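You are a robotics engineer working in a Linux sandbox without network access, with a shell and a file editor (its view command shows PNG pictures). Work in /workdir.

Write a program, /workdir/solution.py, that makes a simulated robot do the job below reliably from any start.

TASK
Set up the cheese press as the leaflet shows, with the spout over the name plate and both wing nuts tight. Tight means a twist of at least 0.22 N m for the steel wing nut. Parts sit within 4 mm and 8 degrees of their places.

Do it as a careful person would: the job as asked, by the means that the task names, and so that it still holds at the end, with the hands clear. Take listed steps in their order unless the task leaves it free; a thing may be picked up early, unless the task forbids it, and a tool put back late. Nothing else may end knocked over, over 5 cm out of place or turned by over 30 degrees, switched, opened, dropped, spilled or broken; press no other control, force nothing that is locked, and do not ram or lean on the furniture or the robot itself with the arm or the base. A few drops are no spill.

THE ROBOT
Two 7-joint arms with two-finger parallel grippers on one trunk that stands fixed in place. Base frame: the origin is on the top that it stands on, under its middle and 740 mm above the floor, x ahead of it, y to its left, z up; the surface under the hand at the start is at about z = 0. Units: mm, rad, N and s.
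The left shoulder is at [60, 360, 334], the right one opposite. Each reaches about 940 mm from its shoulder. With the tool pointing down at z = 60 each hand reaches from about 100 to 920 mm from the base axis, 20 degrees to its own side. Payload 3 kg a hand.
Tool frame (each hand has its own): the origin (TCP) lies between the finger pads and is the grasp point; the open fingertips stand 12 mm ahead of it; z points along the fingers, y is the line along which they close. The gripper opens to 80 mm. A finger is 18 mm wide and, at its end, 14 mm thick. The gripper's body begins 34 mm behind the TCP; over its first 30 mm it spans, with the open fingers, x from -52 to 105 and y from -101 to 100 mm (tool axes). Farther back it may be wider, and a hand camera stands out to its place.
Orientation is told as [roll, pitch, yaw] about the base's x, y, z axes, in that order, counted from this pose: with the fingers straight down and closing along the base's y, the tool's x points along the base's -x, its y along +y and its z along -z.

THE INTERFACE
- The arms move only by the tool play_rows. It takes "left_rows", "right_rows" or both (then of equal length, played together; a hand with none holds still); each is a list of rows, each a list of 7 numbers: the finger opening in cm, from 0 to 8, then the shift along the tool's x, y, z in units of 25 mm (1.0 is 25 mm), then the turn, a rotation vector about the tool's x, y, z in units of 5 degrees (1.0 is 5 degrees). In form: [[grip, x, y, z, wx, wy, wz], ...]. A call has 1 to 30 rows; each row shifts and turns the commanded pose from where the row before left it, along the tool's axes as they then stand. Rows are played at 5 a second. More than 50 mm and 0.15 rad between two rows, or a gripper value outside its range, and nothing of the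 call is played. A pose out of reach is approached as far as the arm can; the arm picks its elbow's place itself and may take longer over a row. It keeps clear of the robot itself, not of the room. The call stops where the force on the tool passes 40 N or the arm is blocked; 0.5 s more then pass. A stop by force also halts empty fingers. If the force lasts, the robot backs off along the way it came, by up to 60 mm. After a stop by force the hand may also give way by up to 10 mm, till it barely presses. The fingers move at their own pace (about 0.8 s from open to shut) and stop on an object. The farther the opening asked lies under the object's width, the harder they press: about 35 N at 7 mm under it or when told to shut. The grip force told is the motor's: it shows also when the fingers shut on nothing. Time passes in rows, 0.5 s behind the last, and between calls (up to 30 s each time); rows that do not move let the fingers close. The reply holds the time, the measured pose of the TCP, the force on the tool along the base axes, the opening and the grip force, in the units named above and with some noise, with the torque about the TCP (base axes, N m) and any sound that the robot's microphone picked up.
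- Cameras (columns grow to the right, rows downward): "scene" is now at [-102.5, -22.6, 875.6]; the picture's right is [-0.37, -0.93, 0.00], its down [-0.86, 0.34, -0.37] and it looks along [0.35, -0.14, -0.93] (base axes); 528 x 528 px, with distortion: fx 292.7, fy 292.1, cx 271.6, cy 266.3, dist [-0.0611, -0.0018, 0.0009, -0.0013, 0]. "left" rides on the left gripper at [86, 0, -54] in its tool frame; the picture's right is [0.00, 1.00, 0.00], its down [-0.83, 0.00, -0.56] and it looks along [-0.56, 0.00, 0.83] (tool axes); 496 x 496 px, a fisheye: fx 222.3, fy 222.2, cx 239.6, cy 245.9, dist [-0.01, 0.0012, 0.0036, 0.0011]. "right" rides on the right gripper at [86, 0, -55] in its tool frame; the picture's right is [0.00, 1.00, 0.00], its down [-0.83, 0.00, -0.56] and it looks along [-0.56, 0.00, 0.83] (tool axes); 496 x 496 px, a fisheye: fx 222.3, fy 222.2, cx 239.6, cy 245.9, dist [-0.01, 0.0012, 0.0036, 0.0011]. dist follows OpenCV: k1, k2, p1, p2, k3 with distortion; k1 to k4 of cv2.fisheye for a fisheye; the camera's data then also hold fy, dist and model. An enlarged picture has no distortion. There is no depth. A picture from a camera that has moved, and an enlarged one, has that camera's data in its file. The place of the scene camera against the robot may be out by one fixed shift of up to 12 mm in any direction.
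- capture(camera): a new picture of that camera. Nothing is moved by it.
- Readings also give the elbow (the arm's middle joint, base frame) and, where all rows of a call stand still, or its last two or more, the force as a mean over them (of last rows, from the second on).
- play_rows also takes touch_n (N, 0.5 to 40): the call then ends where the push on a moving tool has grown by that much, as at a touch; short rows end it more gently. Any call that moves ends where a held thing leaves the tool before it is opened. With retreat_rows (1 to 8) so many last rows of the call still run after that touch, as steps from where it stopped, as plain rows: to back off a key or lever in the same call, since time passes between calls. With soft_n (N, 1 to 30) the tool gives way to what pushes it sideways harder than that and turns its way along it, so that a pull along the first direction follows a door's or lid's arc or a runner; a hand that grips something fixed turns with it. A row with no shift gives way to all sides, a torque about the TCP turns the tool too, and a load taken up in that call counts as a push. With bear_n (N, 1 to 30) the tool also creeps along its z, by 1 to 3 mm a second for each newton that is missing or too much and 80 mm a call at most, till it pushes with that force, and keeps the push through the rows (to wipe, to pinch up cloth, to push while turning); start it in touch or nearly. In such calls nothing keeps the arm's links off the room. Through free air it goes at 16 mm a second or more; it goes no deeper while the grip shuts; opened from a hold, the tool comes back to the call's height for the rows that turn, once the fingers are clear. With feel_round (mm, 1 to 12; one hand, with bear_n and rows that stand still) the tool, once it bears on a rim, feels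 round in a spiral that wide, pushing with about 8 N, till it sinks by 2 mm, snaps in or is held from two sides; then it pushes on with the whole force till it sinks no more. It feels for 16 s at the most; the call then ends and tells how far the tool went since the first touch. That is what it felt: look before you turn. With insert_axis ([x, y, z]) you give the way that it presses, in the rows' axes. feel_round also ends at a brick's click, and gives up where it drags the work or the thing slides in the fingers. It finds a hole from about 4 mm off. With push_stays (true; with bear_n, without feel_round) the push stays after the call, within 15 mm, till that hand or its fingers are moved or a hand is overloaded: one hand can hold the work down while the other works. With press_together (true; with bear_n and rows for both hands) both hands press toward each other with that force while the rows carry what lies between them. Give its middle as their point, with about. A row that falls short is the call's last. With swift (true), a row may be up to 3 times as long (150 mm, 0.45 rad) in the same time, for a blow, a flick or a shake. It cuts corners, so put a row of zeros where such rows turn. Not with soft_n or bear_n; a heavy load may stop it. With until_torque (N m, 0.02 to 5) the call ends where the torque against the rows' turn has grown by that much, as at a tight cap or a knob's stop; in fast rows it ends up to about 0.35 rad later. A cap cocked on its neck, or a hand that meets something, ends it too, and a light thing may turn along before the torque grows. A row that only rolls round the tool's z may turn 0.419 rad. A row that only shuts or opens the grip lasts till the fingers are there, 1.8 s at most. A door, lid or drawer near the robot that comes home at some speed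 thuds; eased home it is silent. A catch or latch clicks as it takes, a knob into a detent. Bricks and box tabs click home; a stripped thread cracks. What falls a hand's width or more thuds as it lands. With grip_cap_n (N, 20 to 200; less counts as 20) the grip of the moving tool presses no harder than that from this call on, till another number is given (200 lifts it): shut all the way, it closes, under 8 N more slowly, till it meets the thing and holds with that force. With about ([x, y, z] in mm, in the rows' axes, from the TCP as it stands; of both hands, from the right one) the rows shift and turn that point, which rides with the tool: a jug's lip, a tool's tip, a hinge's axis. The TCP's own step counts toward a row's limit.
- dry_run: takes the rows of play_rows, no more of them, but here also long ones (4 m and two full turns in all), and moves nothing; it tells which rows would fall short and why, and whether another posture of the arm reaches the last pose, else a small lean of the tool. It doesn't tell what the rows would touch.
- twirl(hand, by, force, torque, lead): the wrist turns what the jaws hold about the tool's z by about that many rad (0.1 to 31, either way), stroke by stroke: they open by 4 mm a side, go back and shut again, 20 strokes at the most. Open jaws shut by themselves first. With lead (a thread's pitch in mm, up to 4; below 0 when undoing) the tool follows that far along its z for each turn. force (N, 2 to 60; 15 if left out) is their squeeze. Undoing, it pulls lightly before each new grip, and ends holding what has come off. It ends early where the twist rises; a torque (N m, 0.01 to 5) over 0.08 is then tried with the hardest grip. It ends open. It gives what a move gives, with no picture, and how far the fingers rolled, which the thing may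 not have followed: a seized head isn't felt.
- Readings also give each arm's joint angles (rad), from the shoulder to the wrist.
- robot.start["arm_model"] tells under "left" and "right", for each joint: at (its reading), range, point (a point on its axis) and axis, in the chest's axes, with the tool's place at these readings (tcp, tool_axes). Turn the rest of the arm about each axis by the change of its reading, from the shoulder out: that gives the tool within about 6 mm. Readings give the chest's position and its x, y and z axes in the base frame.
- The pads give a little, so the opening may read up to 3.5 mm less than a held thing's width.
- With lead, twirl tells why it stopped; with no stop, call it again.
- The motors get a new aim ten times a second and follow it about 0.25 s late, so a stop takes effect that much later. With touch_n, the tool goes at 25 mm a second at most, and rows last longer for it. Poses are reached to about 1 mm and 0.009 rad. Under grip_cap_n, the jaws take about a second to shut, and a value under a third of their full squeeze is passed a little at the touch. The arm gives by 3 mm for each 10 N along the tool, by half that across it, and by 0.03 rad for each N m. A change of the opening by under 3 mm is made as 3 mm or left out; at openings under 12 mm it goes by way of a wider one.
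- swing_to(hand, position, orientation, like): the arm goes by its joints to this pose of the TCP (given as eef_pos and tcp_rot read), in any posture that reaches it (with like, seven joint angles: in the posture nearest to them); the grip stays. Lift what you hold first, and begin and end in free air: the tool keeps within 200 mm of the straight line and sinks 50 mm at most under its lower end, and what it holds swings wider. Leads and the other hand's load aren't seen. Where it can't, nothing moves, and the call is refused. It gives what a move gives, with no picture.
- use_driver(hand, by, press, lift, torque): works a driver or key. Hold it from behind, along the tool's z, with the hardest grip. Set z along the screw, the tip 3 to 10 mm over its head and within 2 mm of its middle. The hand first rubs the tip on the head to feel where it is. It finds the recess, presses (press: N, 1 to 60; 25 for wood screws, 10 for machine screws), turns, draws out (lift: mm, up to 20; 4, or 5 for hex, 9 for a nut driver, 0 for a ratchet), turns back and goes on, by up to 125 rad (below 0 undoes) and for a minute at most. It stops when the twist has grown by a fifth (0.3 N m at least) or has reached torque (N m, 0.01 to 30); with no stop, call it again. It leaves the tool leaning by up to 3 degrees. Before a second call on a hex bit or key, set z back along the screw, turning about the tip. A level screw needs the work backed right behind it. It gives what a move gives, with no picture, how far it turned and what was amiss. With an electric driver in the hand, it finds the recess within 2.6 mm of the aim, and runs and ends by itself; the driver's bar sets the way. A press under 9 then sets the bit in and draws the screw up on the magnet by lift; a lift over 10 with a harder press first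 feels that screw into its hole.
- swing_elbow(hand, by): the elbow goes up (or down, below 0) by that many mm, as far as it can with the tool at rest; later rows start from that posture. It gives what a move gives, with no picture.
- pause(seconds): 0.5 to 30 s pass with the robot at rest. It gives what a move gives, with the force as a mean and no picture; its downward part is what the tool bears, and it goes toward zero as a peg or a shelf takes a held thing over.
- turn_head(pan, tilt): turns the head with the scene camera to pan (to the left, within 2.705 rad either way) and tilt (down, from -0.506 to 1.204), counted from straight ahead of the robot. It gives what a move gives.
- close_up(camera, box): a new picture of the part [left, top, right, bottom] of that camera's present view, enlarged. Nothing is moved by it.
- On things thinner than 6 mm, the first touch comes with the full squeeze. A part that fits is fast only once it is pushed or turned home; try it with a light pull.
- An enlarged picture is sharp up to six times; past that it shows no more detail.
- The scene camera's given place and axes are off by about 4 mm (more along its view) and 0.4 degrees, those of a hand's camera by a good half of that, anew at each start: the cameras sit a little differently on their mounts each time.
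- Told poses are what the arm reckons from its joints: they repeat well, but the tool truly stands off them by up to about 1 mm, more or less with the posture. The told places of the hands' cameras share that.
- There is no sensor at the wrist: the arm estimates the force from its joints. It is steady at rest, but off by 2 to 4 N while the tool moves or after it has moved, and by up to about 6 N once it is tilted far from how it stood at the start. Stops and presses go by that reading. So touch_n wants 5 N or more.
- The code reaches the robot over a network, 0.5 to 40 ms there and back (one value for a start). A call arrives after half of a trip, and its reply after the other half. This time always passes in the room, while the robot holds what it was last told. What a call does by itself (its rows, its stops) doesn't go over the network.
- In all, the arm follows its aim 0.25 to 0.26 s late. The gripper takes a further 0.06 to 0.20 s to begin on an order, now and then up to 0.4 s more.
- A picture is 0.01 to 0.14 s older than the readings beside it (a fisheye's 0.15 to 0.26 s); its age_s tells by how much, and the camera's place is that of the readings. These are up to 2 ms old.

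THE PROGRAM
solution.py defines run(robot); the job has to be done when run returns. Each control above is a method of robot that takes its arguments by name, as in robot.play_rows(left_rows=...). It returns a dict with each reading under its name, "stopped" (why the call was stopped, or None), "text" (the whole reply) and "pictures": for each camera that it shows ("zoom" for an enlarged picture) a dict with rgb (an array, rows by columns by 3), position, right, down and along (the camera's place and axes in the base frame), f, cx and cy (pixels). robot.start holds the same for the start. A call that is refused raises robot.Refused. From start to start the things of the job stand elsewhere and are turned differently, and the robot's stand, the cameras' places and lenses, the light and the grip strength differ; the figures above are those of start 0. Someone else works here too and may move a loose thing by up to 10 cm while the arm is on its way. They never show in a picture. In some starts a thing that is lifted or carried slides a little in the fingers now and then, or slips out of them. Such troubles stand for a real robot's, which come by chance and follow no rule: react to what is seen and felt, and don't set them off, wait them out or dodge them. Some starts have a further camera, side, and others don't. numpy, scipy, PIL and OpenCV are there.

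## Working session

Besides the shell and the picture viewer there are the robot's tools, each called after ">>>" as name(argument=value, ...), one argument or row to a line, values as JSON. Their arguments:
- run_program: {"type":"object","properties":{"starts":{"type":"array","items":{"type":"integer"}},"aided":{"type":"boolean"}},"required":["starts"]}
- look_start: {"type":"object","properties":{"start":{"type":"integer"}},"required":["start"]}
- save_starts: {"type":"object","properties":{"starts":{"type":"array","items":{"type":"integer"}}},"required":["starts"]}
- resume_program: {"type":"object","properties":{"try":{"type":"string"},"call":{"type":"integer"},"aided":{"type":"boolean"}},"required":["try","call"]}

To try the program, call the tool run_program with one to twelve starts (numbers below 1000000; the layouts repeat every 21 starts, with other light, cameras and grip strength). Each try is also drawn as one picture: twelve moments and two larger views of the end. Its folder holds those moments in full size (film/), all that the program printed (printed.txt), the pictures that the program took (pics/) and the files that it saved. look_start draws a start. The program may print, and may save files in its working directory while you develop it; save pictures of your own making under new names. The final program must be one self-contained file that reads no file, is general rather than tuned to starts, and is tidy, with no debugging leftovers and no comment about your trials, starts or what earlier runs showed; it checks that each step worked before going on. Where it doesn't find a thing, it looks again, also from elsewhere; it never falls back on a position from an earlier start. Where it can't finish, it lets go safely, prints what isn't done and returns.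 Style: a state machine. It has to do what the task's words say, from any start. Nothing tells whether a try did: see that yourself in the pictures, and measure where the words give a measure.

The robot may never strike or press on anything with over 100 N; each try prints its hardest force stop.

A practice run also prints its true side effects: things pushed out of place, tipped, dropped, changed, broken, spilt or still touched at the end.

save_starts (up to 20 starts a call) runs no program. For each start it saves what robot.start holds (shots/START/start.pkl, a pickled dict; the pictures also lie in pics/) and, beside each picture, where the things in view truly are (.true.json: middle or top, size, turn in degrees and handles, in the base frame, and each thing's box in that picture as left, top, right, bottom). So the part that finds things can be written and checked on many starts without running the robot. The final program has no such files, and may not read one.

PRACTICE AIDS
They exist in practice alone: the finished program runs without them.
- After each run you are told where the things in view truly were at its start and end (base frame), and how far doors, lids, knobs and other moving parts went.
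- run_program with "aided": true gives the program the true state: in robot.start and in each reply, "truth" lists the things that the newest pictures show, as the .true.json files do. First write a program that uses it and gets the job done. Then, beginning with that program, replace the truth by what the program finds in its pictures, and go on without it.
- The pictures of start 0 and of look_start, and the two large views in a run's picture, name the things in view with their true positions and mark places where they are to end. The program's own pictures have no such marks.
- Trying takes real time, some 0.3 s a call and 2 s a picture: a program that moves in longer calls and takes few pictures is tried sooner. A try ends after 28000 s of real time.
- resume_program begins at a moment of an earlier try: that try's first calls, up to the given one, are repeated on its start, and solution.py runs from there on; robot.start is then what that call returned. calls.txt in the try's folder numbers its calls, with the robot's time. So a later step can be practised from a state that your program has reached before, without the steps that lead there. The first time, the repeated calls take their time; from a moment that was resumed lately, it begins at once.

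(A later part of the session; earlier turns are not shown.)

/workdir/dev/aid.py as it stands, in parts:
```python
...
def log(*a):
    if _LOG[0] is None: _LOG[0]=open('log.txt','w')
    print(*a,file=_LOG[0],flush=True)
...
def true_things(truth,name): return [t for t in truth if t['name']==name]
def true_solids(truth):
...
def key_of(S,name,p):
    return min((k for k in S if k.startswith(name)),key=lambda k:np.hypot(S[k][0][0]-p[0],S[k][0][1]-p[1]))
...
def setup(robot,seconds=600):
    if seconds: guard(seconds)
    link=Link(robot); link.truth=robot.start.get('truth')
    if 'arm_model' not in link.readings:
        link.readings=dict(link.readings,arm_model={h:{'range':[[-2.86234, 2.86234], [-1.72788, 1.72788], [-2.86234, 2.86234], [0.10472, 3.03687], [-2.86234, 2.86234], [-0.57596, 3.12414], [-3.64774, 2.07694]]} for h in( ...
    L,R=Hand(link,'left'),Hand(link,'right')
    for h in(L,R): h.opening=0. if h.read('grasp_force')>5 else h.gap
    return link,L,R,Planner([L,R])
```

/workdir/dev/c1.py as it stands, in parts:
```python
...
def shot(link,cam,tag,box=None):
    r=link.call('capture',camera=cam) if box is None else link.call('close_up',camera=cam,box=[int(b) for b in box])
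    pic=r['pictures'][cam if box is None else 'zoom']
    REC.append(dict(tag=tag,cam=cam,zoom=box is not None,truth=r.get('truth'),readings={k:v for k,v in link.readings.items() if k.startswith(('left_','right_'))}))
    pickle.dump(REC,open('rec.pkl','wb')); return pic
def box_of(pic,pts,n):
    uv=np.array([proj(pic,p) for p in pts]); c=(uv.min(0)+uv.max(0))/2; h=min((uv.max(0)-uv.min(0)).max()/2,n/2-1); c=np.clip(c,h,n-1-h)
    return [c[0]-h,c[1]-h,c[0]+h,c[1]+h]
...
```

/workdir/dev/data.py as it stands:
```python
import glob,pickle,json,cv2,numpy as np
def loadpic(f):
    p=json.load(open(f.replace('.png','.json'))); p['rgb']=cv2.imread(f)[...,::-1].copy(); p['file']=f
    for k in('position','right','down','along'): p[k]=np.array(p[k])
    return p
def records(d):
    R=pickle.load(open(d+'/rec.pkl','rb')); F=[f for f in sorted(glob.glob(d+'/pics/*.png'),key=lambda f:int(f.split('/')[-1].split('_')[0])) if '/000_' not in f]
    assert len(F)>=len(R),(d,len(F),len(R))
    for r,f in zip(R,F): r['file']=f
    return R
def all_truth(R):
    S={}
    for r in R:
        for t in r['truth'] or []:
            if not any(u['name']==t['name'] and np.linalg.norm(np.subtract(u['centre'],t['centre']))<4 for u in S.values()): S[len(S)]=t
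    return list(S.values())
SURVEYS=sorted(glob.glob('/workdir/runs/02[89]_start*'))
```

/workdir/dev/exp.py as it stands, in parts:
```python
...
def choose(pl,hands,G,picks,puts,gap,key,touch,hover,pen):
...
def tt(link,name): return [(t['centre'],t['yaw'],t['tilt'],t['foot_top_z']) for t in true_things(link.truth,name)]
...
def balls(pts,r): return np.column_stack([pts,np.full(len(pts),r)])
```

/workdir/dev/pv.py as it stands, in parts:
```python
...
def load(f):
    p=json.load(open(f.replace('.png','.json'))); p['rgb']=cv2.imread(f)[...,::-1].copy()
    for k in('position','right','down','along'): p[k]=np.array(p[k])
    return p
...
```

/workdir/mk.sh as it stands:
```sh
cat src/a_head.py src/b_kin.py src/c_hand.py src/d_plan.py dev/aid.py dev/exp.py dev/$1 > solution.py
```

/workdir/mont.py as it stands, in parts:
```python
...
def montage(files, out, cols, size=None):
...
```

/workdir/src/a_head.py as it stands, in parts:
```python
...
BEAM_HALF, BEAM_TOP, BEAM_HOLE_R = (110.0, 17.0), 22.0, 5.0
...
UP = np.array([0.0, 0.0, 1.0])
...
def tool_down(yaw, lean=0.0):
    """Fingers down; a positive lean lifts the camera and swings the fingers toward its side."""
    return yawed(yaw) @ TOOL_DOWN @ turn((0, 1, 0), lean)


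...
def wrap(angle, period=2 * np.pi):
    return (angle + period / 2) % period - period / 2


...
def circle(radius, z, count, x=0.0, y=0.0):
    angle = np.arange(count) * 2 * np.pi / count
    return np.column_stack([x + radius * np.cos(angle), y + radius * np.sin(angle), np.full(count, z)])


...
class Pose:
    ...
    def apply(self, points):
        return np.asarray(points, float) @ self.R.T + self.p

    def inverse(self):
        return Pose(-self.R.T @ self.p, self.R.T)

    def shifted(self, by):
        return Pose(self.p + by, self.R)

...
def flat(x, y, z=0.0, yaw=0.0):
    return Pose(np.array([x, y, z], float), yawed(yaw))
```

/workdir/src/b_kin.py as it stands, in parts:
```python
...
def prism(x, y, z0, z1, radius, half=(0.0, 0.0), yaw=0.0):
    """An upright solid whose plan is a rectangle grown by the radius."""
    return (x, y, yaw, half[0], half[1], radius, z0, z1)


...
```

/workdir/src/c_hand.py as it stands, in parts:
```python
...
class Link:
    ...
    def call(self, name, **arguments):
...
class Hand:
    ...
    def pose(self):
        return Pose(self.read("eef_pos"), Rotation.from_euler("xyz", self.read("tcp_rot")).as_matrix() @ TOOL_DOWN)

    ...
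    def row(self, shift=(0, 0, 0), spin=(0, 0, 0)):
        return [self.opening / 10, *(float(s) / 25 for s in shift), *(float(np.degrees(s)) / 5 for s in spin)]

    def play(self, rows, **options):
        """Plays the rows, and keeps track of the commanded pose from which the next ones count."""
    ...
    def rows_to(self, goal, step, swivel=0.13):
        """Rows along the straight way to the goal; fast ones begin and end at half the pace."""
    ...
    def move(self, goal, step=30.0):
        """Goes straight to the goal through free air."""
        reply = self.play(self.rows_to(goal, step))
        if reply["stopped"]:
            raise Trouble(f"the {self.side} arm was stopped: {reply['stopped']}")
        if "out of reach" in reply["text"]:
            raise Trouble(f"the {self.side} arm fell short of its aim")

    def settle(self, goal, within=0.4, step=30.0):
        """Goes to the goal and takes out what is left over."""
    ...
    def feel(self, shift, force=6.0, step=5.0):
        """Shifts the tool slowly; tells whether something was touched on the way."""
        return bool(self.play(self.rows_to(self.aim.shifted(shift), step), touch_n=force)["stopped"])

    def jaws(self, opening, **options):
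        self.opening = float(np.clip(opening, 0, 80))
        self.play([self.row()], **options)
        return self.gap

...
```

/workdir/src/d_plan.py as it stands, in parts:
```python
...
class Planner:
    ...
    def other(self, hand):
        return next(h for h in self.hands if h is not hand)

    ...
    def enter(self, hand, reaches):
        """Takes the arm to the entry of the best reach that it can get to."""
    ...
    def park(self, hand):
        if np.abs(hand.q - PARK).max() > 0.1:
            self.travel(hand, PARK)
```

View /workdir/pics/m1.png

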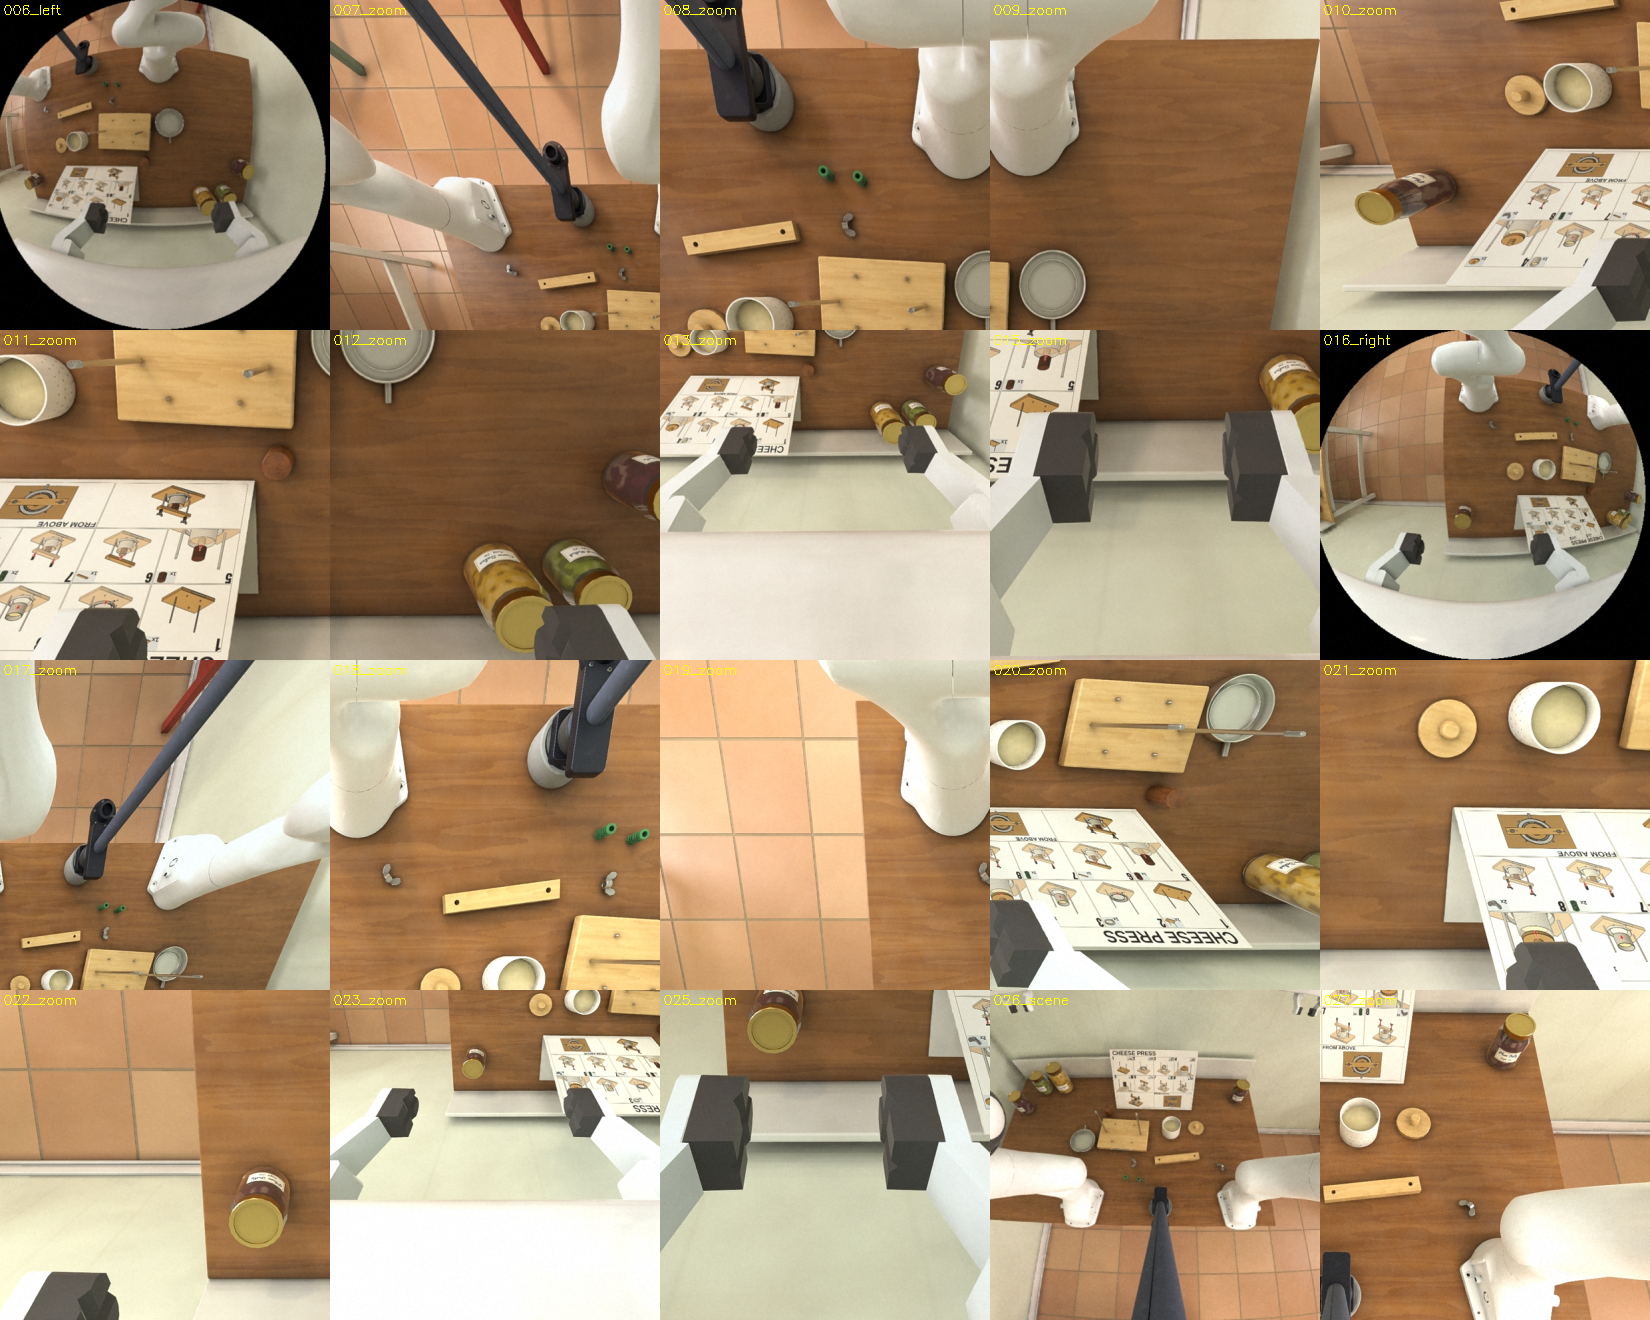

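View /workdir/pics/m2.png

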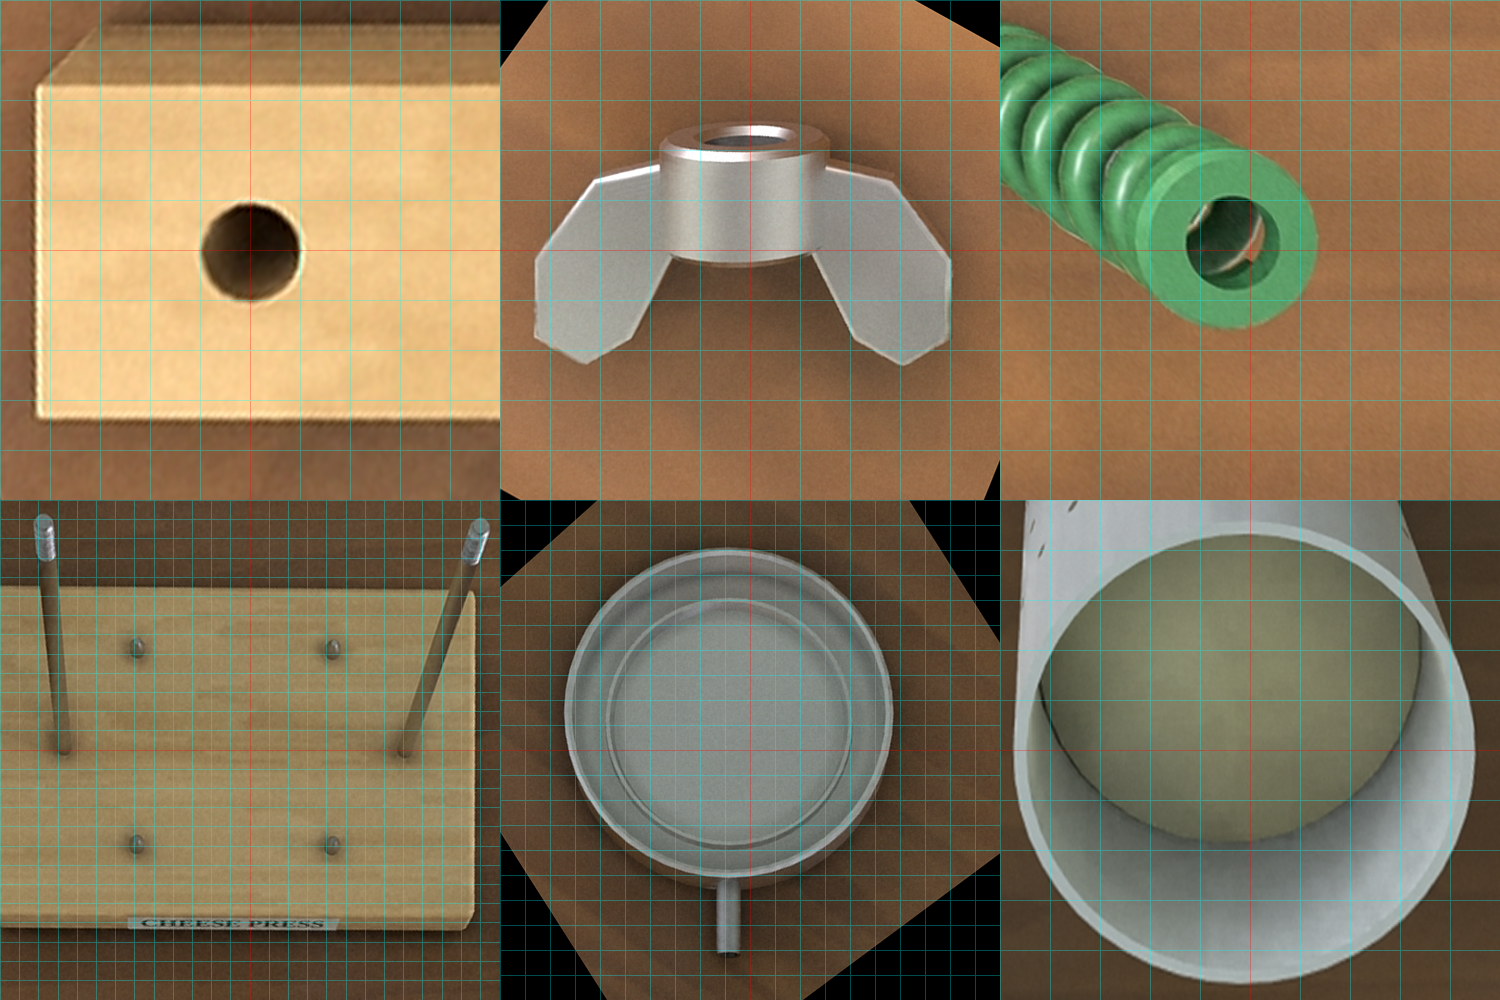

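```bash
cd /workdir; sed -i "s/h.opening=0. if h.read('grasp_force')>5 else h.gap/h.opening=0. if h.read('grasp_force')>5 else min(h.gap,80.)/" dev/aid.py
sed -i "s#^SURVEYS=.*#SURVEYS=[d[:-8] for d in sorted(glob.glob('/workdir/runs/02[89]_start*/rec.pkl'))]#" dev/data.py
python - <<'EOF'
import sys; sys.path[:0]=['/workdir','/workdir/dev']
from data import *; from mont import montage
F={}
for d in SURVEYS:
    R=records(d); print(d[-7:],len(R),len(all_truth(R)),end='; ')
    for r in R:
        if r['zoom']: F.setdefault(r['tag'],[]).append(r['file'])
print({k:len(v) for k,v in F.items()})
montage(F['steel wing nut'][:15]+F['pusher block'][:9],'pics/m1.png',6,270)
EOF
```

```text
start22 37 12; start23 37 15; start24 37 15; start25 39 14; start27 37 13; start28 39 15; start31 37 13; start32 37 15; start33 41 13; start34 35 15; start36 35 12; start37 39 15; start40 39 15; {'tile': 182, 'fingers80': 26, 'fingers30': 26, 'steel wing nut': 21, 'press beam': 10, 'press spring': 22, 'curd hoop': 11, 'pusher block': 12, 'press base': 13, 'follower disc': 9, 'drip tray': 10}
```

View /workdir/pics/m1.png

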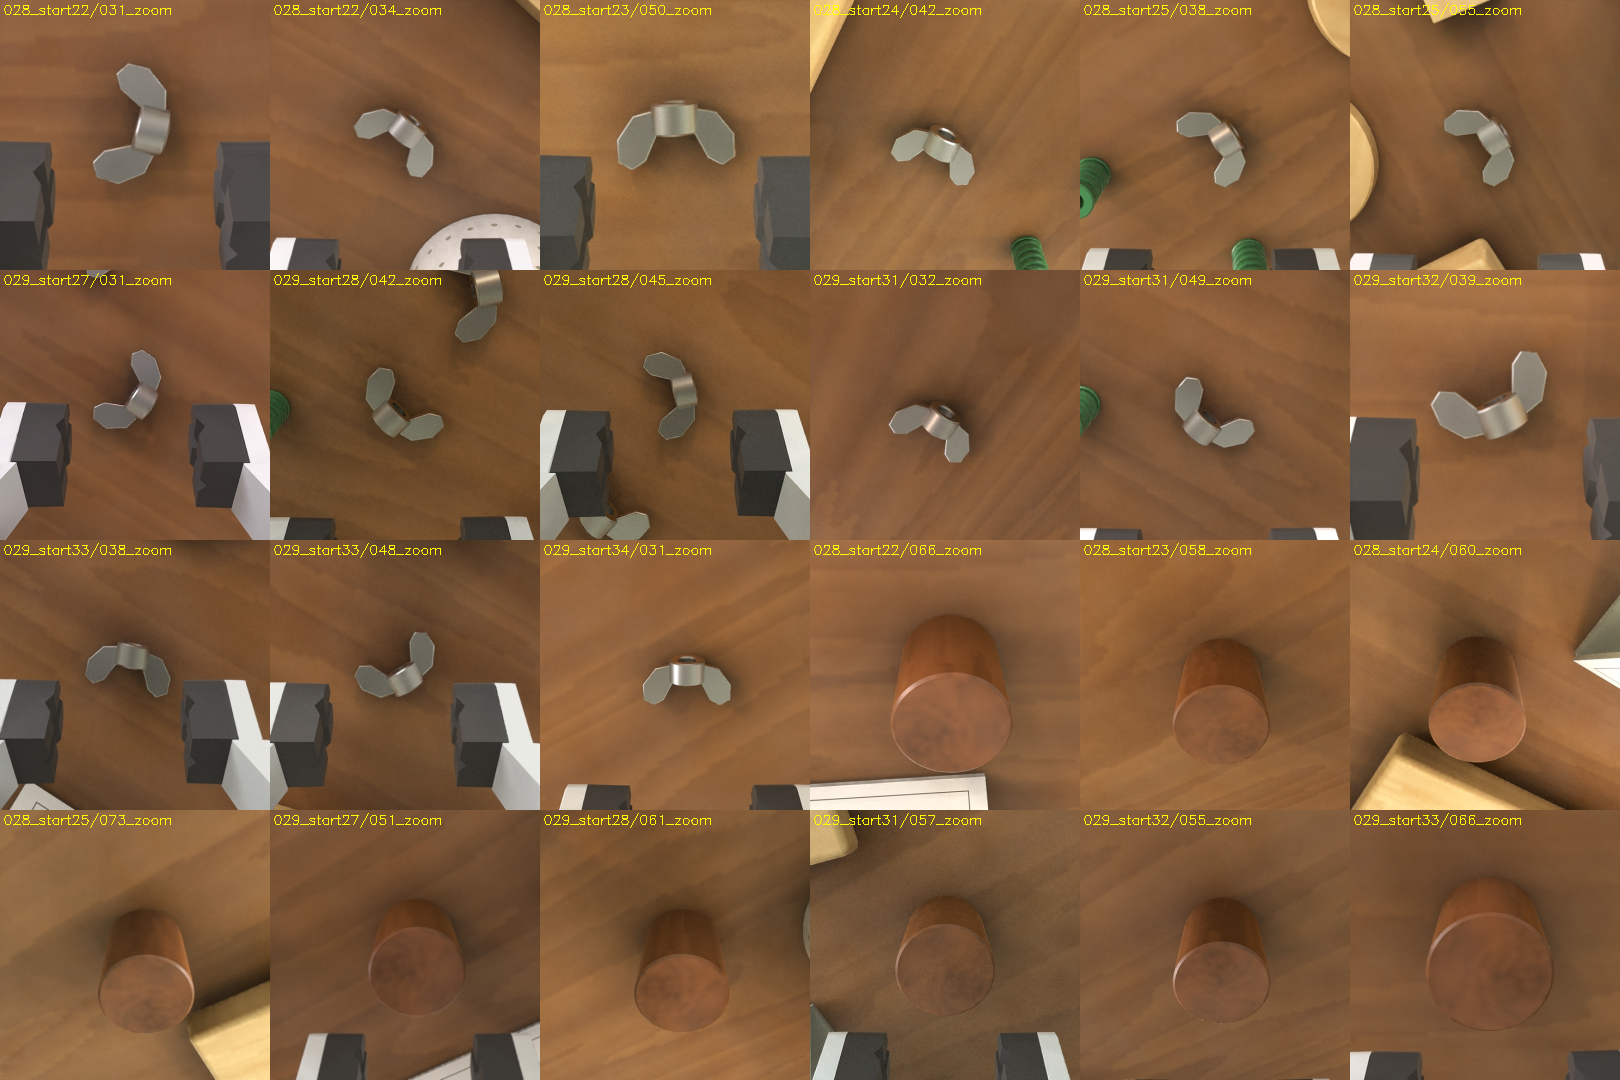

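```bash
cd /workdir; sed -n '1,/^def run/p' dev/c1.py | head -n -1 > dev/c2.py; cat >> dev/c2.py <<'EOF'
def look(link,h,tag,pts=None):
    pic=shot(link,h.side,tag)
    if pts is not None: shot(link,h.side,tag,box_of(pic,pts,496))
def cube(p,r): return [np.array(p)+(a,b,c) for a in(-r,r) for b in(-r,r) for c in(-r/2,r/2)]
def nearest(link,name,p):
    ts=true_things(link.truth,name); return min(ts,key=lambda t:np.linalg.norm(t['centre']-p)) if ts else None
def rel(link,h,name):
    t=nearest(link,name,h.pose.p); return t and (h.pose.inverse().apply(t['centre']).round(1).tolist(),t['tilt'],round(float(np.degrees(wrap(np.radians(t['yaw'])-h.pose.yaw)))),h.gap)
def transfer(link,pl,name,P,G,pen,picks,puts,gap,touch,hover,load,zoom,depth=6):
    S=pl.solids; key=key_of(S,name,P.p)
    for _ in range(3):
        c,h,g,ra,w,rb,v=choose(pl,pl.hands,G,picks,puts,gap,key,touch,hover,pen); log('==',name,h.side,c,g.p,ra.key,ra.clearance,rb.key,rb.clearance)
        pl.park(pl.other(h)); h.jaws(gap); pl.enter(h,[ra]); look(link,h,'table '+name)
        t=nearest(link,name,P.p); N=flat(*t['centre'][:2],0,np.radians(t['yaw']))@flat(0,14 if name=='drip tray' else 0)
        if np.linalg.norm(N.p-P.p)<2:
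            h.settle(w.shifted(UP*15)); h.feel(UP*-15); look(link,h,'low '+name)
            t=nearest(link,name,P.p); N=flat(*t['centre'][:2],0,np.radians(t['yaw']))@flat(0,14 if name=='drip tray' else 0)
            if np.linalg.norm(N.p-P.p)<2: break
            log('LATE'); h.move(w.shifted(UP*90))
        log('!MOVED',name,N.p-P.p,N.yaw-P.yaw,t['tilt']); picks=[N@P.inverse()@k for k in picks]; P=N
        S[key]=true_solids([t]).popitem()[1] if False else [s for k,s in true_solids([t]).items() if k!='walls'][0]
    h.jaws(0); del S[key]; g0=h.gap
    r=h.play(h.rows_to(w.shifted(UP*90),15)); look(link,h,'held '+name,cube(h.pose.p,zoom)); log('!REL lifted',name,g0,rel(link,h,name),r['stopped'])
    if r['stopped']: return False
    h.load=np.column_stack([g.inverse().apply(load[:,:3]),load[:,3]])
    h.load_tilt=.35 if name in('drip tray','curd hoop') else .9
    try:
        pl.enter(h,[rb]); h.settle(v.shifted(UP*min(hover,{'press beam':82,'press spring':60,'pusher block':28,'follower disc':36,'curd hoop':30}.get(name,25))))
    except Trouble as e:
        log('!TROUBLE',name,e,h.pose.p); link.call('pause',seconds=2); look(link,h,'lost '+name); log('!AT',tt(link,name)); return False
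    look(link,h,'over '+name,cube(h.pose.p,zoom)); log('!REL over  ',name,g0,rel(link,h,name))
    h.feel(UP*(v.p[2]-depth-h.aim.p[2])); log('!contact',name,(h.pose@g.inverse()).p-(v@g.inverse()).p); h.play([h.row()]*2)
    h.jaws(gap); h.load=np.zeros((0,4)); h.move(v.shifted(UP*min(hover,90))); look(link,h,'placed '+name); t=nearest(link,name,v.p); log('!placed',name,t and (t['centre']-(v@g.inverse()).p,t['tilt'],t['foot_top_z']))
    h.move(v.shifted(UP*hover)); return True
def run(robot):
    link,L,R,pl=setup(robot,900)
    link.call('play_rows',left_rows=[L.row((0,0,-s)) for s in(20,40,40,40,20)],right_rows=[R.row((0,0,-s)) for s in(20,40,40,40,20)])
    L.aim,R.aim=L.pose,R.pose
    for h in sorted((L,R),key=lambda h:-abs(h.pose.p[1])): pl.park(h)
    seen={}
    for h,s in((L,1),(R,-1)):
        pic=shot(link,h.side,'park')
        for t in link.truth: seen[(t['name'],tuple(t['centre']))]=t
        for x in(180,580):
            for y in(-250,140,560): shot(link,h.side,'tile',box_of(pic,[(x+a,s*y+b,0) for a in(-230,230) for b in(-230,230)],496))
        h.jaws(30); shot(link,h.side,'fingers30',box_of(pic,h.pose.apply([(0,-30,0),(0,30,0)]),496))
    T=list(seen.values()); pl.solids=S=true_solids(T)
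    ys=[j['centre'][1]+730 for j in true_things(T,'canning jar') if j['centre'][0]==620]+[j['centre'][1]-280 for j in true_things(T,'canning jar') if j['centre'][0]==690]
    S['walls']=[prism(1275,0,0,2000,0,(500,2000)),prism(0,1650+(ys[0] if ys else 0),0,2000,0,(2000,1000))]
    b=true_things(T,'press base')[0]; B=flat(*b['centre'][:2],0,np.radians(b['yaw']))
    def at(name,k=0,off=0):
        t=true_things(T,name)[k]; return flat(*t['centre'][:2],0,np.radians(t['yaw']))@flat(0,off)
    sym=lambda P:[P@flat(0,0,0,a) for a in Y]
    LE=(0,.3,-.3,.55); PE=[0,1,1.1,2.5]
    def go(*a):
        try: return transfer(link,pl,*a)
        except (Trouble,ValueError) as e: log('!FAIL',a[0],e); return False
    P=at('drip tray',0,14)
    G=[Pose(np.array([65*np.cos(a),65*np.sin(a),22.]),tool_down(a+f)) for a in np.radians(np.r_[-65:246:15]) for f in(np.pi/2,-np.pi/2)]
    if not go('drip tray',P,G,[0]*len(G),[P],[B@flat(0,0,32)],16,('board',),230,balls(circle(50,10,8),18),70): return
    P=at('curd hoop')
    if not go('curd hoop',P,[Pose(np.array([0,44.5,70.]),tool_down(f,l)) for f in(0,np.pi) for l in LE[:3]],PE[:3]*2,sym(P),sym(B@flat(0,0,36)),16,('board',),230,balls(np.vstack([circle(30,15,6),circle(30,55,6)]),18),60): return
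    S['stack']=[prism(*B.p[:2],0,52,67),prism(*B.p[:2],0,111,47)]
    P=at('follower disc')
    if not go('follower disc',P,[Pose(UP*30,tool_down(0,l)) for l in LE[:3]],PE[:3],sym(P),sym(B@flat(0,0,84)),45,('stack',),170,balls(circle(30,10,6),14),45,3): return
    P=at('pusher block')
    if not go('pusher block',P,[Pose(UP*42,tool_down(0,l)) for l in LE],PE,sym(P),sym(B@flat(0,0,96)),70,('stack',),150,balls(np.array([[0,0,18.]]),25),40,3): return
    P=at('press beam')
    if not go('press beam',P,[Pose(UP*17,tool_down(f,l)) for f in(0,np.pi) for l in(.3,0,-.3)],[0,1,2]*2,[P],[B@flat(0,0,148,a) for a in(0,np.pi)],60,(),100,balls(np.array([[x,0,11.] for x in range(-96,97,24)]),19),50,3): return
    S['beam']=[prism(*B.p[:2],100,174,1,BEAM_HALF,B.yaw)]
    for k,x in((0,-88),(1,88)):
        P=at('press spring',k)
        if not go('press spring',P,[Pose(UP*29,tool_down(0,l)) for l in LE],PE,sym(P),sym(B@flat(x,0,170)),40,('rods','beam'),85,balls(np.array([[0,0,9.]]),11),25,-1): return
EOF
sh mk.sh c2.py
```

```text
(no output)
```

>>> run_program(
  starts=[26,29,30,35,38,39,43,45,48,52,54,57],
  aided=true,
)

```text
start 26: the program ran to its end; ended at 108 s after 117 calls; force stops 0; side effects: none; picture: runs/030_start26/film.png
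truly, at the start (base frame, mm): press base middle [368.0, 265.0, 110.0], turned -96.0 degrees; drip tray middle [258.0, 559.0, 10.0], turned -54.0 degrees; curd hoop middle [365.0, 10.0, 38.0], turned -85.0 degrees; follower disc middle [422.0, -153.0, 18.0], turned 99.0 degrees; pusher block middle [514.0, 464.0, 26.0], turned 154.0 degrees; press beam middle [135.0, -144.0, 11.0], turned -114.0 degrees; press spring middle [196.0, 99.0, 16.0], turned 63.0 degrees; press spring middle [235.0, 43.0, 16.0], turned -42.0 degrees; steel wing nut middle [283.0, -82.0, 9.0], turned -85.0 degrees; steel wing nut middle [83.0, 153.0, 9.0], turned 136.0 degrees; cheese press leaflet middle [613.0, 91.0, 133.0], turned -82.0 degrees; canning jar middle [620.0, -330.0, 63.0], turned -104.0 degrees; canning jar middle [690.0, 680.0, 84.0], turned -76.0 degrees
truly, at the end (base frame, mm): press base middle [368.0, 265.0, 110.0], turned -96.0 degrees; drip tray middle [355.0, 267.0, 42.0], turned -98.0 degrees; curd hoop middle [368.0, 265.0, 74.0], turned 144.0 degrees; follower disc middle [368.0, 265.0, 102.0], turned 115.0 degrees; pusher block middle [368.0, 265.0, 122.0], turned 114.0 degrees; press beam middle [135.0, -144.0, 11.0], turned -114.0 degrees; press spring middle [196.0, 99.0, 16.0], turned 63.0 degrees; press spring middle [235.0, 43.0, 16.0], turned -42.0 degrees; steel wing nut middle [283.0, -82.0, 9.0], turned -85.0 degrees; steel wing nut middle [83.0, 153.0, 9.0], turned 136.0 degrees; cheese press leaflet middle [613.0, 91.0, 133.0], turned -82.0 degrees

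start 29: the program ran to its end; ended at 201 s after 189 calls; force stops 0; side effects: none; picture: runs/030_start29/film.png
truly, at the start (base frame, mm): press base middle [284.0, -100.0, 110.0], turned 6.0 degrees; drip tray middle [162.0, 152.0, 10.0], turned 90.0 degrees; curd hoop middle [366.0, -308.0, 38.0], turned -92.0 degrees; follower disc middle [159.0, -543.0, 18.0], turned -42.0 degrees; pusher block middle [549.0, -31.0, 26.0], turned 29.0 degrees; press beam middle [349.0, -476.0, 11.0], turned 15.0 degrees; press spring middle [209.0, -266.0, 16.0], turned -60.0 degrees; press spring middle [258.0, -346.0, 16.0], turned -101.0 degrees; steel wing nut middle [155.0, -245.0, 9.0], turned 98.0 degrees; steel wing nut middle [426.0, -592.0, 9.0], turned 131.0 degrees; cheese press leaflet middle [602.0, -322.0, 133.0], turned -82.0 degrees; canning jar middle [620.0, -730.0, 63.0], turned -104.0 degrees
truly, at the end (base frame, mm): press base middle [284.0, -100.0, 110.0], turned 6.0 degrees; drip tray middle [287.0, -114.0, 42.0], turned 6.0 degrees; curd hoop middle [284.0, -100.0, 74.0], turned -39.0 degrees; follower disc middle [284.0, -100.0, 101.0], turned 126.0 degrees; pusher block middle [283.0, -100.0, 122.0], turned 36.0 degrees; press beam middle [283.0, -100.0, 159.0], turned 6.0 degrees; press spring middle [196.0, -110.0, 186.0], turned -78.0 degrees; press spring middle [372.0, -91.0, 186.0], turned -129.0 degrees; steel wing nut middle [155.0, -245.0, 9.0], turned 98.0 degrees; steel wing nut middle [426.0, -592.0, 9.0], turned 131.0 degrees; cheese press leaflet middle [602.0, -322.0, 133.0], turned -82.0 degrees

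start 30: the program ran to its end; ended at 25 s after 36 calls; force stops 0; side effects: none; picture: runs/030_start30/film.png
truly, at the start (base frame, mm): press base middle [351.0, -224.0, 110.0], turned -87.0 degrees; drip tray middle [343.0, 35.0, 10.0], turned 24.0 degrees; curd hoop middle [388.0, -430.0, 38.0], turned -95.0 degrees; follower disc middle [447.0, -604.0, 18.0], turned 168.0 degrees; pusher block middle [177.0, -133.0, 26.0], turned 98.0 degrees; press beam middle [334.0, -648.0, 11.0], turned -102.0 degrees; press spring middle [214.0, -623.0, 16.0], turned -161.0 degrees; press spring middle [282.0, -486.0, 16.0], turned 19.0 degrees; steel wing nut middle [159.0, -609.0, 9.0], turned -113.0 degrees; steel wing nut middle [288.0, -407.0, 9.0], turned 42.0 degrees; cheese press leaflet middle [639.0, -465.0, 133.0], turned -83.0 degrees; canning jar middle [690.0, 180.0, 84.0], turned -76.0 degrees
truly, at the end (base frame, mm): press base middle [351.0, -224.0, 110.0], turned -87.0 degrees; drip tray middle [384.0, 24.0, 10.0], turned -8.0 degrees; curd hoop middle [388.0, -430.0, 38.0], turned -95.0 degrees; follower disc middle [447.0, -604.0, 18.0], turned 168.0 degrees; pusher block middle [177.0, -133.0, 26.0], turned 98.0 degrees; press beam middle [334.0, -648.0, 11.0], turned -102.0 degrees; press spring middle [214.0, -623.0, 16.0], turned -161.0 degrees; press spring middle [282.0, -486.0, 16.0], turned 19.0 degrees; steel wing nut middle [159.0, -609.0, 9.0], turned -113.0 degrees; steel wing nut middle [288.0, -407.0, 9.0], turned 42.0 degrees; canning jar middle [690.0, 180.0, 84.0], turned -76.0 degrees; canning jar middle [680.0, 300.0, 63.0], turned -90.0 degrees; canning jar middle [540.0, 380.0, 63.0], turned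 -104.0 degrees

start 35: the program ran to its end; ended at 187 s after 194 calls; force stops 0; side effects: none; picture: runs/030_start35/film.png
truly, at the start (base frame, mm): press base middle [336.0, 162.0, 110.0], turned -104.0 degrees; drip tray middle [248.0, 457.0, 10.0], turned -70.0 degrees; curd hoop middle [138.0, 176.0, 38.0], turned -57.0 degrees; follower disc middle [405.0, -261.0, 18.0], turned -117.0 degrees; pusher block middle [441.0, 474.0, 26.0], turned -58.0 degrees; press beam middle [290.0, -133.0, 11.0], turned -91.0 degrees; press spring middle [176.0, -208.0, 16.0], turned -32.0 degrees; press spring middle [236.0, -209.0, 16.0], turned 45.0 degrees; steel wing nut middle [224.0, -112.0, 9.0], turned -97.0 degrees; steel wing nut middle [413.0, -63.0, 9.0], turned 137.0 degrees; cheese press leaflet middle [616.0, -44.0, 133.0], turned -93.0 degrees; canning jar middle [690.0, 580.0, 84.0], turned -76.0 degrees; canning jar middle [680.0, 700.0, 63.0], turned -90.0 degrees; canning jar middle [540.0, 780.0, 63.0], turned -104.0 degrees
truly, at the end (base frame, mm): press base middle [336.0, 162.0, 110.0], turned -104.0 degrees; drip tray middle [322.0, 165.0, 42.0], turned -106.0 degrees; curd hoop middle [335.0, 162.0, 74.0], turned -74.0 degrees; follower disc middle [335.0, 163.0, 101.0], turned -133.0 degrees; pusher block middle [335.0, 163.0, 122.0], turned -129.0 degrees; press beam middle [336.0, 162.0, 159.0], turned -104.0 degrees; press spring middle [358.0, 248.0, 186.0], turned -31.0 degrees; press spring middle [314.0, 77.0, 186.0], turned 64.0 degrees; steel wing nut middle [224.0, -112.0, 9.0], turned -97.0 degrees; steel wing nut middle [413.0, -63.0, 9.0], turned 137.0 degrees; cheese press leaflet middle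 [616.0, -44.0, 133.0], turned -93.0 degrees

start 38: the program ran to its end; ended at 107 s after 105 calls; force stops 0; side effects: none; picture: runs/030_start38/film.png
truly, at the start (base frame, mm): press base middle [380.0, 171.0, 110.0], turned -81.0 degrees; drip tray middle [341.0, 485.0, 10.0], turned -72.0 degrees; curd hoop middle [390.0, -69.0, 38.0], turned -97.0 degrees; follower disc middle [345.0, -249.0, 18.0], turned -171.0 degrees; pusher block middle [163.0, 141.0, 26.0], turned -161.0 degrees; press beam middle [106.0, -66.0, 11.0], turned 101.0 degrees; press spring middle [272.0, -86.0, 16.0], turned -163.0 degrees; press spring middle [197.0, 221.0, 16.0], turned -179.0 degrees; steel wing nut middle [232.0, -306.0, 9.0], turned 37.0 degrees; steel wing nut middle [210.0, -34.0, 9.0], turned 51.0 degrees; cheese press leaflet middle [637.0, -124.0, 133.0], turned -94.0 degrees; canning jar middle [620.0, -430.0, 63.0], turned -104.0 degrees
truly, at the end (base frame, mm): press base middle [380.0, 171.0, 110.0], turned -81.0 degrees; drip tray middle [366.0, 170.0, 42.0], turned -82.0 degrees; curd hoop middle [380.0, 171.0, 74.0], turned -62.0 degrees; follower disc middle [381.0, 171.0, 102.0], turned -140.0 degrees; pusher block middle [230.0, 188.0, 21.0], turned 123.0 degrees; press beam middle [106.0, -66.0, 11.0], turned 101.0 degrees; press spring middle [272.0, -86.0, 16.0], turned -163.0 degrees; press spring middle [197.0, 221.0, 16.0], turned -179.0 degrees; steel wing nut middle [232.0, -306.0, 9.0], turned 37.0 degrees; steel wing nut middle [210.0, -34.0, 9.0], turned 51.0 degrees

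start 39: the program ran to its end; ended at 33 s after 39 calls; force stops 0; side effects: sk drip tray is still touched; picture: runs/030_start39/film.png
truly, at the start (base frame, mm): press base middle [234.0, -178.0, 110.0], turned 0.0 degrees; drip tray middle [174.0, 36.0, 10.0], turned 157.0 degrees; curd hoop middle [399.0, -363.0, 38.0], turned -120.0 degrees; follower disc middle [85.0, -567.0, 18.0], turned 142.0 degrees; pusher block middle [479.0, -249.0, 26.0], turned 93.0 degrees; press beam middle [288.0, -440.0, 11.0], turned -87.0 degrees; press spring middle [270.0, -683.0, 16.0], turned -43.0 degrees; press spring middle [211.0, -417.0, 16.0], turned -175.0 degrees; steel wing nut middle [432.0, -551.0, 9.0], turned 51.0 degrees; steel wing nut middle [226.0, -585.0, 9.0], turned 105.0 degrees; canning jar middle [690.0, 180.0, 84.0], turned -76.0 degrees
truly, at the end (base frame, mm): press base middle [234.0, -178.0, 110.0], turned 0.0 degrees; drip tray middle [174.0, 38.0, 100.0], turned 156.0 degrees; curd hoop middle [399.0, -363.0, 38.0], turned -120.0 degrees; follower disc middle [85.0, -567.0, 18.0], turned 142.0 degrees; pusher block middle [479.0, -249.0, 26.0], turned 93.0 degrees; press beam middle [288.0, -440.0, 11.0], turned -87.0 degrees; press spring middle [270.0, -683.0, 16.0], turned -43.0 degrees; steel wing nut middle [432.0, -551.0, 9.0], turned 51.0 degrees; steel wing nut middle [226.0, -585.0, 9.0], turned 105.0 degrees

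start 43: the program ran to its end; ended at 22 s after 31 calls; force stops 0; side effects: none; picture: runs/030_start43/film.png
truly, at the start (base frame, mm): press base middle [245.0, 74.0, 110.0], turned -157.0 degrees; drip tray middle [302.0, 370.0, 10.0], turned 6.0 degrees; curd hoop middle [404.0, -172.0, 38.0], turned -90.0 degrees; follower disc middle [53.0, -178.0, 18.0], turned -121.0 degrees; pusher block middle [469.0, 36.0, 26.0], turned 97.0 degrees; press beam middle [262.0, -191.0, 11.0], turned -99.0 degrees; press spring middle [143.0, -185.0, 16.0], turned -172.0 degrees; press spring middle [145.0, -111.0, 16.0], turned 16.0 degrees; steel wing nut middle [313.0, -381.0, 9.0], turned -15.0 degrees; steel wing nut middle [351.0, -261.0, 9.0], turned 82.0 degrees; cheese press leaflet middle [647.0, -145.0, 133.0], turned -85.0 degrees; canning jar middle [620.0, -530.0, 63.0], turned -104.0 degrees; canning jar middle [690.0, 480.0, 84.0], turned -76.0 degrees
truly, at the end (base frame, mm): press base middle [245.0, 74.0, 110.0], turned -157.0 degrees; drip tray middle [290.0, 444.0, 10.0], turned 5.0 degrees; curd hoop middle [404.0, -172.0, 38.0], turned -90.0 degrees; follower disc middle [53.0, -178.0, 18.0], turned -121.0 degrees; pusher block middle [469.0, 36.0, 26.0], turned 97.0 degrees; press beam middle [262.0, -191.0, 11.0], turned -99.0 degrees; press spring middle [143.0, -185.0, 16.0], turned -172.0 degrees; press spring middle [145.0, -111.0, 16.0], turned 16.0 degrees; steel wing nut middle [313.0, -381.0, 9.0], turned -15.0 degrees; steel wing nut middle [351.0, -261.0, 9.0], turned 82.0 degrees; canning jar middle [540.0, 680.0, 63.0], turned -104.0 degrees; canning jar middle [690.0, 480.0, 84.0], turned -76.0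 degrees; canning jar middle [680.0, 600.0, 63.0], turned -90.0 degrees

start 45: the program ran to its end; ended at 27 s after 39 calls; force stops 0; side effects: sk drip tray is still touched; picture: runs/030_start45/film.png
truly, at the start (base frame, mm): press base middle [366.0, 195.0, 110.0], turned -93.0 degrees; drip tray middle [345.0, 408.0, 10.0], turned 92.0 degrees; curd hoop middle [397.0, -50.0, 38.0], turned -148.0 degrees; follower disc middle [417.0, -185.0, 18.0], turned 77.0 degrees; pusher block middle [508.0, 292.0, 26.0], turned -180.0 degrees; press beam middle [239.0, -79.0, 11.0], turned 97.0 degrees; press spring middle [135.0, 166.0, 16.0], turned 160.0 degrees; press spring middle [126.0, 103.0, 16.0], turned -148.0 degrees; steel wing nut middle [200.0, -295.0, 9.0], turned -141.0 degrees; steel wing nut middle [214.0, 134.0, 9.0], turned -175.0 degrees; cheese press leaflet middle [634.0, 42.0, 133.0], turned -91.0 degrees; canning jar middle [690.0, 580.0, 84.0], turned -76.0 degrees; canning jar middle [620.0, -430.0, 63.0], turned -104.0 degrees
truly, at the end (base frame, mm): press base middle [366.0, 195.0, 110.0], turned -93.0 degrees; drip tray middle [342.0, 407.0, 99.0], turned 91.0 degrees; curd hoop middle [397.0, -50.0, 38.0], turned -148.0 degrees; follower disc middle [417.0, -185.0, 18.0], turned 77.0 degrees; pusher block middle [508.0, 292.0, 26.0], turned -180.0 degrees; press beam middle [239.0, -79.0, 11.0], turned 97.0 degrees; press spring middle [135.0, 166.0, 16.0], turned 160.0 degrees; press spring middle [126.0, 103.0, 16.0], turned -148.0 degrees; steel wing nut middle [200.0, -295.0, 9.0], turned -141.0 degrees; steel wing nut middle [214.0, 134.0, 9.0], turned -175.0 degrees; canning jar middle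 [540.0, 780.0, 63.0], turned -104.0 degrees; canning jar middle [690.0, 580.0, 84.0], turned -76.0 degrees

start 48: the program ran to its end; ended at 10 s after 21 calls; force stops 0; side effects: none; picture: runs/030_start48/film.png
truly, at the start (base frame, mm): press base middle [482.0, 424.0, 110.0], turned 103.0 degrees; drip tray middle [148.0, 556.0, 10.0], turned 18.0 degrees; curd hoop middle [372.0, 52.0, 38.0], turned -92.0 degrees; follower disc middle [446.0, -57.0, 18.0], turned -86.0 degrees; pusher block middle [451.0, 190.0, 26.0], turned 27.0 degrees; press beam middle [216.0, 6.0, 11.0], turned -108.0 degrees; press spring middle [315.0, 246.0, 16.0], turned -147.0 degrees; press spring middle [116.0, 158.0, 16.0], turned 75.0 degrees; steel wing nut middle [228.0, -246.0, 9.0], turned 65.0 degrees; steel wing nut middle [285.0, -187.0, 9.0], turned -5.0 degrees; cheese press leaflet middle [621.0, 24.0, 133.0], turned -92.0 degrees; canning jar middle [620.0, -330.0, 63.0], turned -104.0 degrees
truly, at the end (base frame, mm): press base middle [482.0, 424.0, 110.0], turned 103.0 degrees; drip tray middle [148.0, 556.0, 10.0], turned 18.0 degrees; curd hoop middle [372.0, 52.0, 38.0], turned -92.0 degrees; follower disc middle [446.0, -57.0, 18.0], turned -86.0 degrees; pusher block middle [451.0, 190.0, 26.0], turned 27.0 degrees; press beam middle [216.0, 6.0, 11.0], turned -108.0 degrees; press spring middle [315.0, 246.0, 16.0], turned -147.0 degrees; press spring middle [116.0, 158.0, 16.0], turned 75.0 degrees; steel wing nut middle [228.0, -246.0, 9.0], turned 65.0 degrees; steel wing nut middle [285.0, -187.0, 9.0], turned -5.0 degrees

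start 52: the program ran to its end; ended at 71 s after 73 calls; force stops 0; side effects: none; picture: runs/030_start52/film.png
truly, at the start (base frame, mm): press base middle [363.0, -135.0, 110.0], turned -105.0 degrees; drip tray middle [261.0, 132.0, 10.0], turned 161.0 degrees; curd hoop middle [268.0, -392.0, 38.0], turned 84.0 degrees; follower disc middle [92.0, -172.0, 18.0], turned -51.0 degrees; pusher block middle [539.0, -25.0, 26.0], turned -177.0 degrees; press beam middle [183.0, -508.0, 11.0], turned 3.0 degrees; press spring middle [451.0, -475.0, 16.0], turned -148.0 degrees; press spring middle [108.0, -593.0, 16.0], turned -44.0 degrees; steel wing nut middle [423.0, -419.0, 9.0], turned -100.0 degrees; steel wing nut middle [280.0, -619.0, 9.0], turned -2.0 degrees; canning jar middle [690.0, 280.0, 84.0], turned -76.0 degrees; cheese press leaflet middle [631.0, -323.0, 133.0], turned -90.0 degrees; canning jar middle [620.0, -730.0, 63.0], turned -104.0 degrees
truly, at the end (base frame, mm): press base middle [363.0, -135.0, 110.0], turned -105.0 degrees; drip tray middle [351.0, -129.0, 42.0], turned -112.0 degrees; curd hoop middle [364.0, -135.0, 74.0], turned -120.0 degrees; follower disc middle [92.0, -172.0, 18.0], turned -51.0 degrees; pusher block middle [539.0, -25.0, 26.0], turned -177.0 degrees; press beam middle [183.0, -508.0, 11.0], turned 3.0 degrees; press spring middle [451.0, -475.0, 16.0], turned -148.0 degrees; press spring middle [108.0, -593.0, 16.0], turned -44.0 degrees; steel wing nut middle [423.0, -419.0, 9.0], turned -100.0 degrees; steel wing nut middle [280.0, -619.0, 9.0], turned -2.0 degrees

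start 54: the program ran to its end; ended at 8 s after 21 calls; force stops 0; side effects: none; picture: runs/030_start54/film.png
truly, at the start (base frame, mm): press base middle [373.0, 246.0, 110.0], turned 180.0 degrees; drip tray middle [233.0, 494.0, 10.0], turned 84.0 degrees; curd hoop middle [378.0, 29.0, 38.0], turned 162.0 degrees; follower disc middle [336.0, -136.0, 18.0], turned -7.0 degrees; pusher block middle [385.0, 441.0, 26.0], turned -124.0 degrees; press beam middle [232.0, 27.0, 11.0], turned -76.0 degrees; press spring middle [120.0, 173.0, 16.0], turned -132.0 degrees; press spring middle [187.0, -125.0, 16.0], turned -91.0 degrees; steel wing nut middle [128.0, 35.0, 9.0], turned -29.0 degrees; steel wing nut middle [451.0, -116.0, 9.0], turned 108.0 degrees; cheese press leaflet middle [623.0, 77.0, 133.0], turned -91.0 degrees; canning jar middle [620.0, -330.0, 63.0], turned -104.0 degrees
truly, at the end (base frame, mm): press base middle [373.0, 246.0, 110.0], turned 180.0 degrees; drip tray middle [233.0, 494.0, 10.0], turned 84.0 degrees; curd hoop middle [378.0, 29.0, 38.0], turned 162.0 degrees; follower disc middle [336.0, -136.0, 18.0], turned -7.0 degrees; pusher block middle [385.0, 441.0, 26.0], turned -124.0 degrees; press beam middle [232.0, 27.0, 11.0], turned -76.0 degrees; press spring middle [120.0, 173.0, 16.0], turned -132.0 degrees; press spring middle [187.0, -125.0, 16.0], turned -91.0 degrees; steel wing nut middle [128.0, 35.0, 9.0], turned -29.0 degrees; steel wing nut middle [451.0, -116.0, 9.0], turned 108.0 degrees

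start 57: the program ran to its end; ended at 211 s after 198 calls; force stops 0; side effects: none; picture: runs/030_start57/film.png
truly, at the start (base frame, mm): press base middle [387.0, 276.0, 110.0], turned 76.0 degrees; drip tray middle [435.0, 552.0, 10.0], turned 17.0 degrees; curd hoop middle [381.0, 63.0, 38.0], turned -77.0 degrees; follower disc middle [434.0, -103.0, 18.0], turned -112.0 degrees; pusher block middle [223.0, 181.0, 26.0], turned 106.0 degrees; press beam middle [247.0, 1.0, 11.0], turned -71.0 degrees; press spring middle [74.0, 204.0, 16.0], turned 110.0 degrees; press spring middle [120.0, -16.0, 16.0], turned 80.0 degrees; steel wing nut middle [84.0, 158.0, 9.0], turned -21.0 degrees; steel wing nut middle [238.0, -244.0, 9.0], turned 94.0 degrees; cheese press leaflet middle [651.0, 2.0, 133.0], turned -93.0 degrees
truly, at the end (base frame, mm): press base middle [387.0, 276.0, 110.0], turned 76.0 degrees; drip tray middle [402.0, 273.0, 42.0], turned 76.0 degrees; curd hoop middle [388.0, 276.0, 74.0], turned -45.0 degrees; follower disc middle [388.0, 276.0, 101.0], turned -104.0 degrees; pusher block middle [388.0, 277.0, 122.0], turned -74.0 degrees; press beam middle [387.0, 277.0, 159.0], turned 76.0 degrees; press spring middle [366.0, 191.0, 186.0], turned 34.0 degrees; press spring middle [408.0, 361.0, 186.0], turned 85.0 degrees; steel wing nut middle [84.0, 158.0, 9.0], turned -21.0 degrees; steel wing nut middle [238.0, -244.0, 9.0], turned 94.0 degrees
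```

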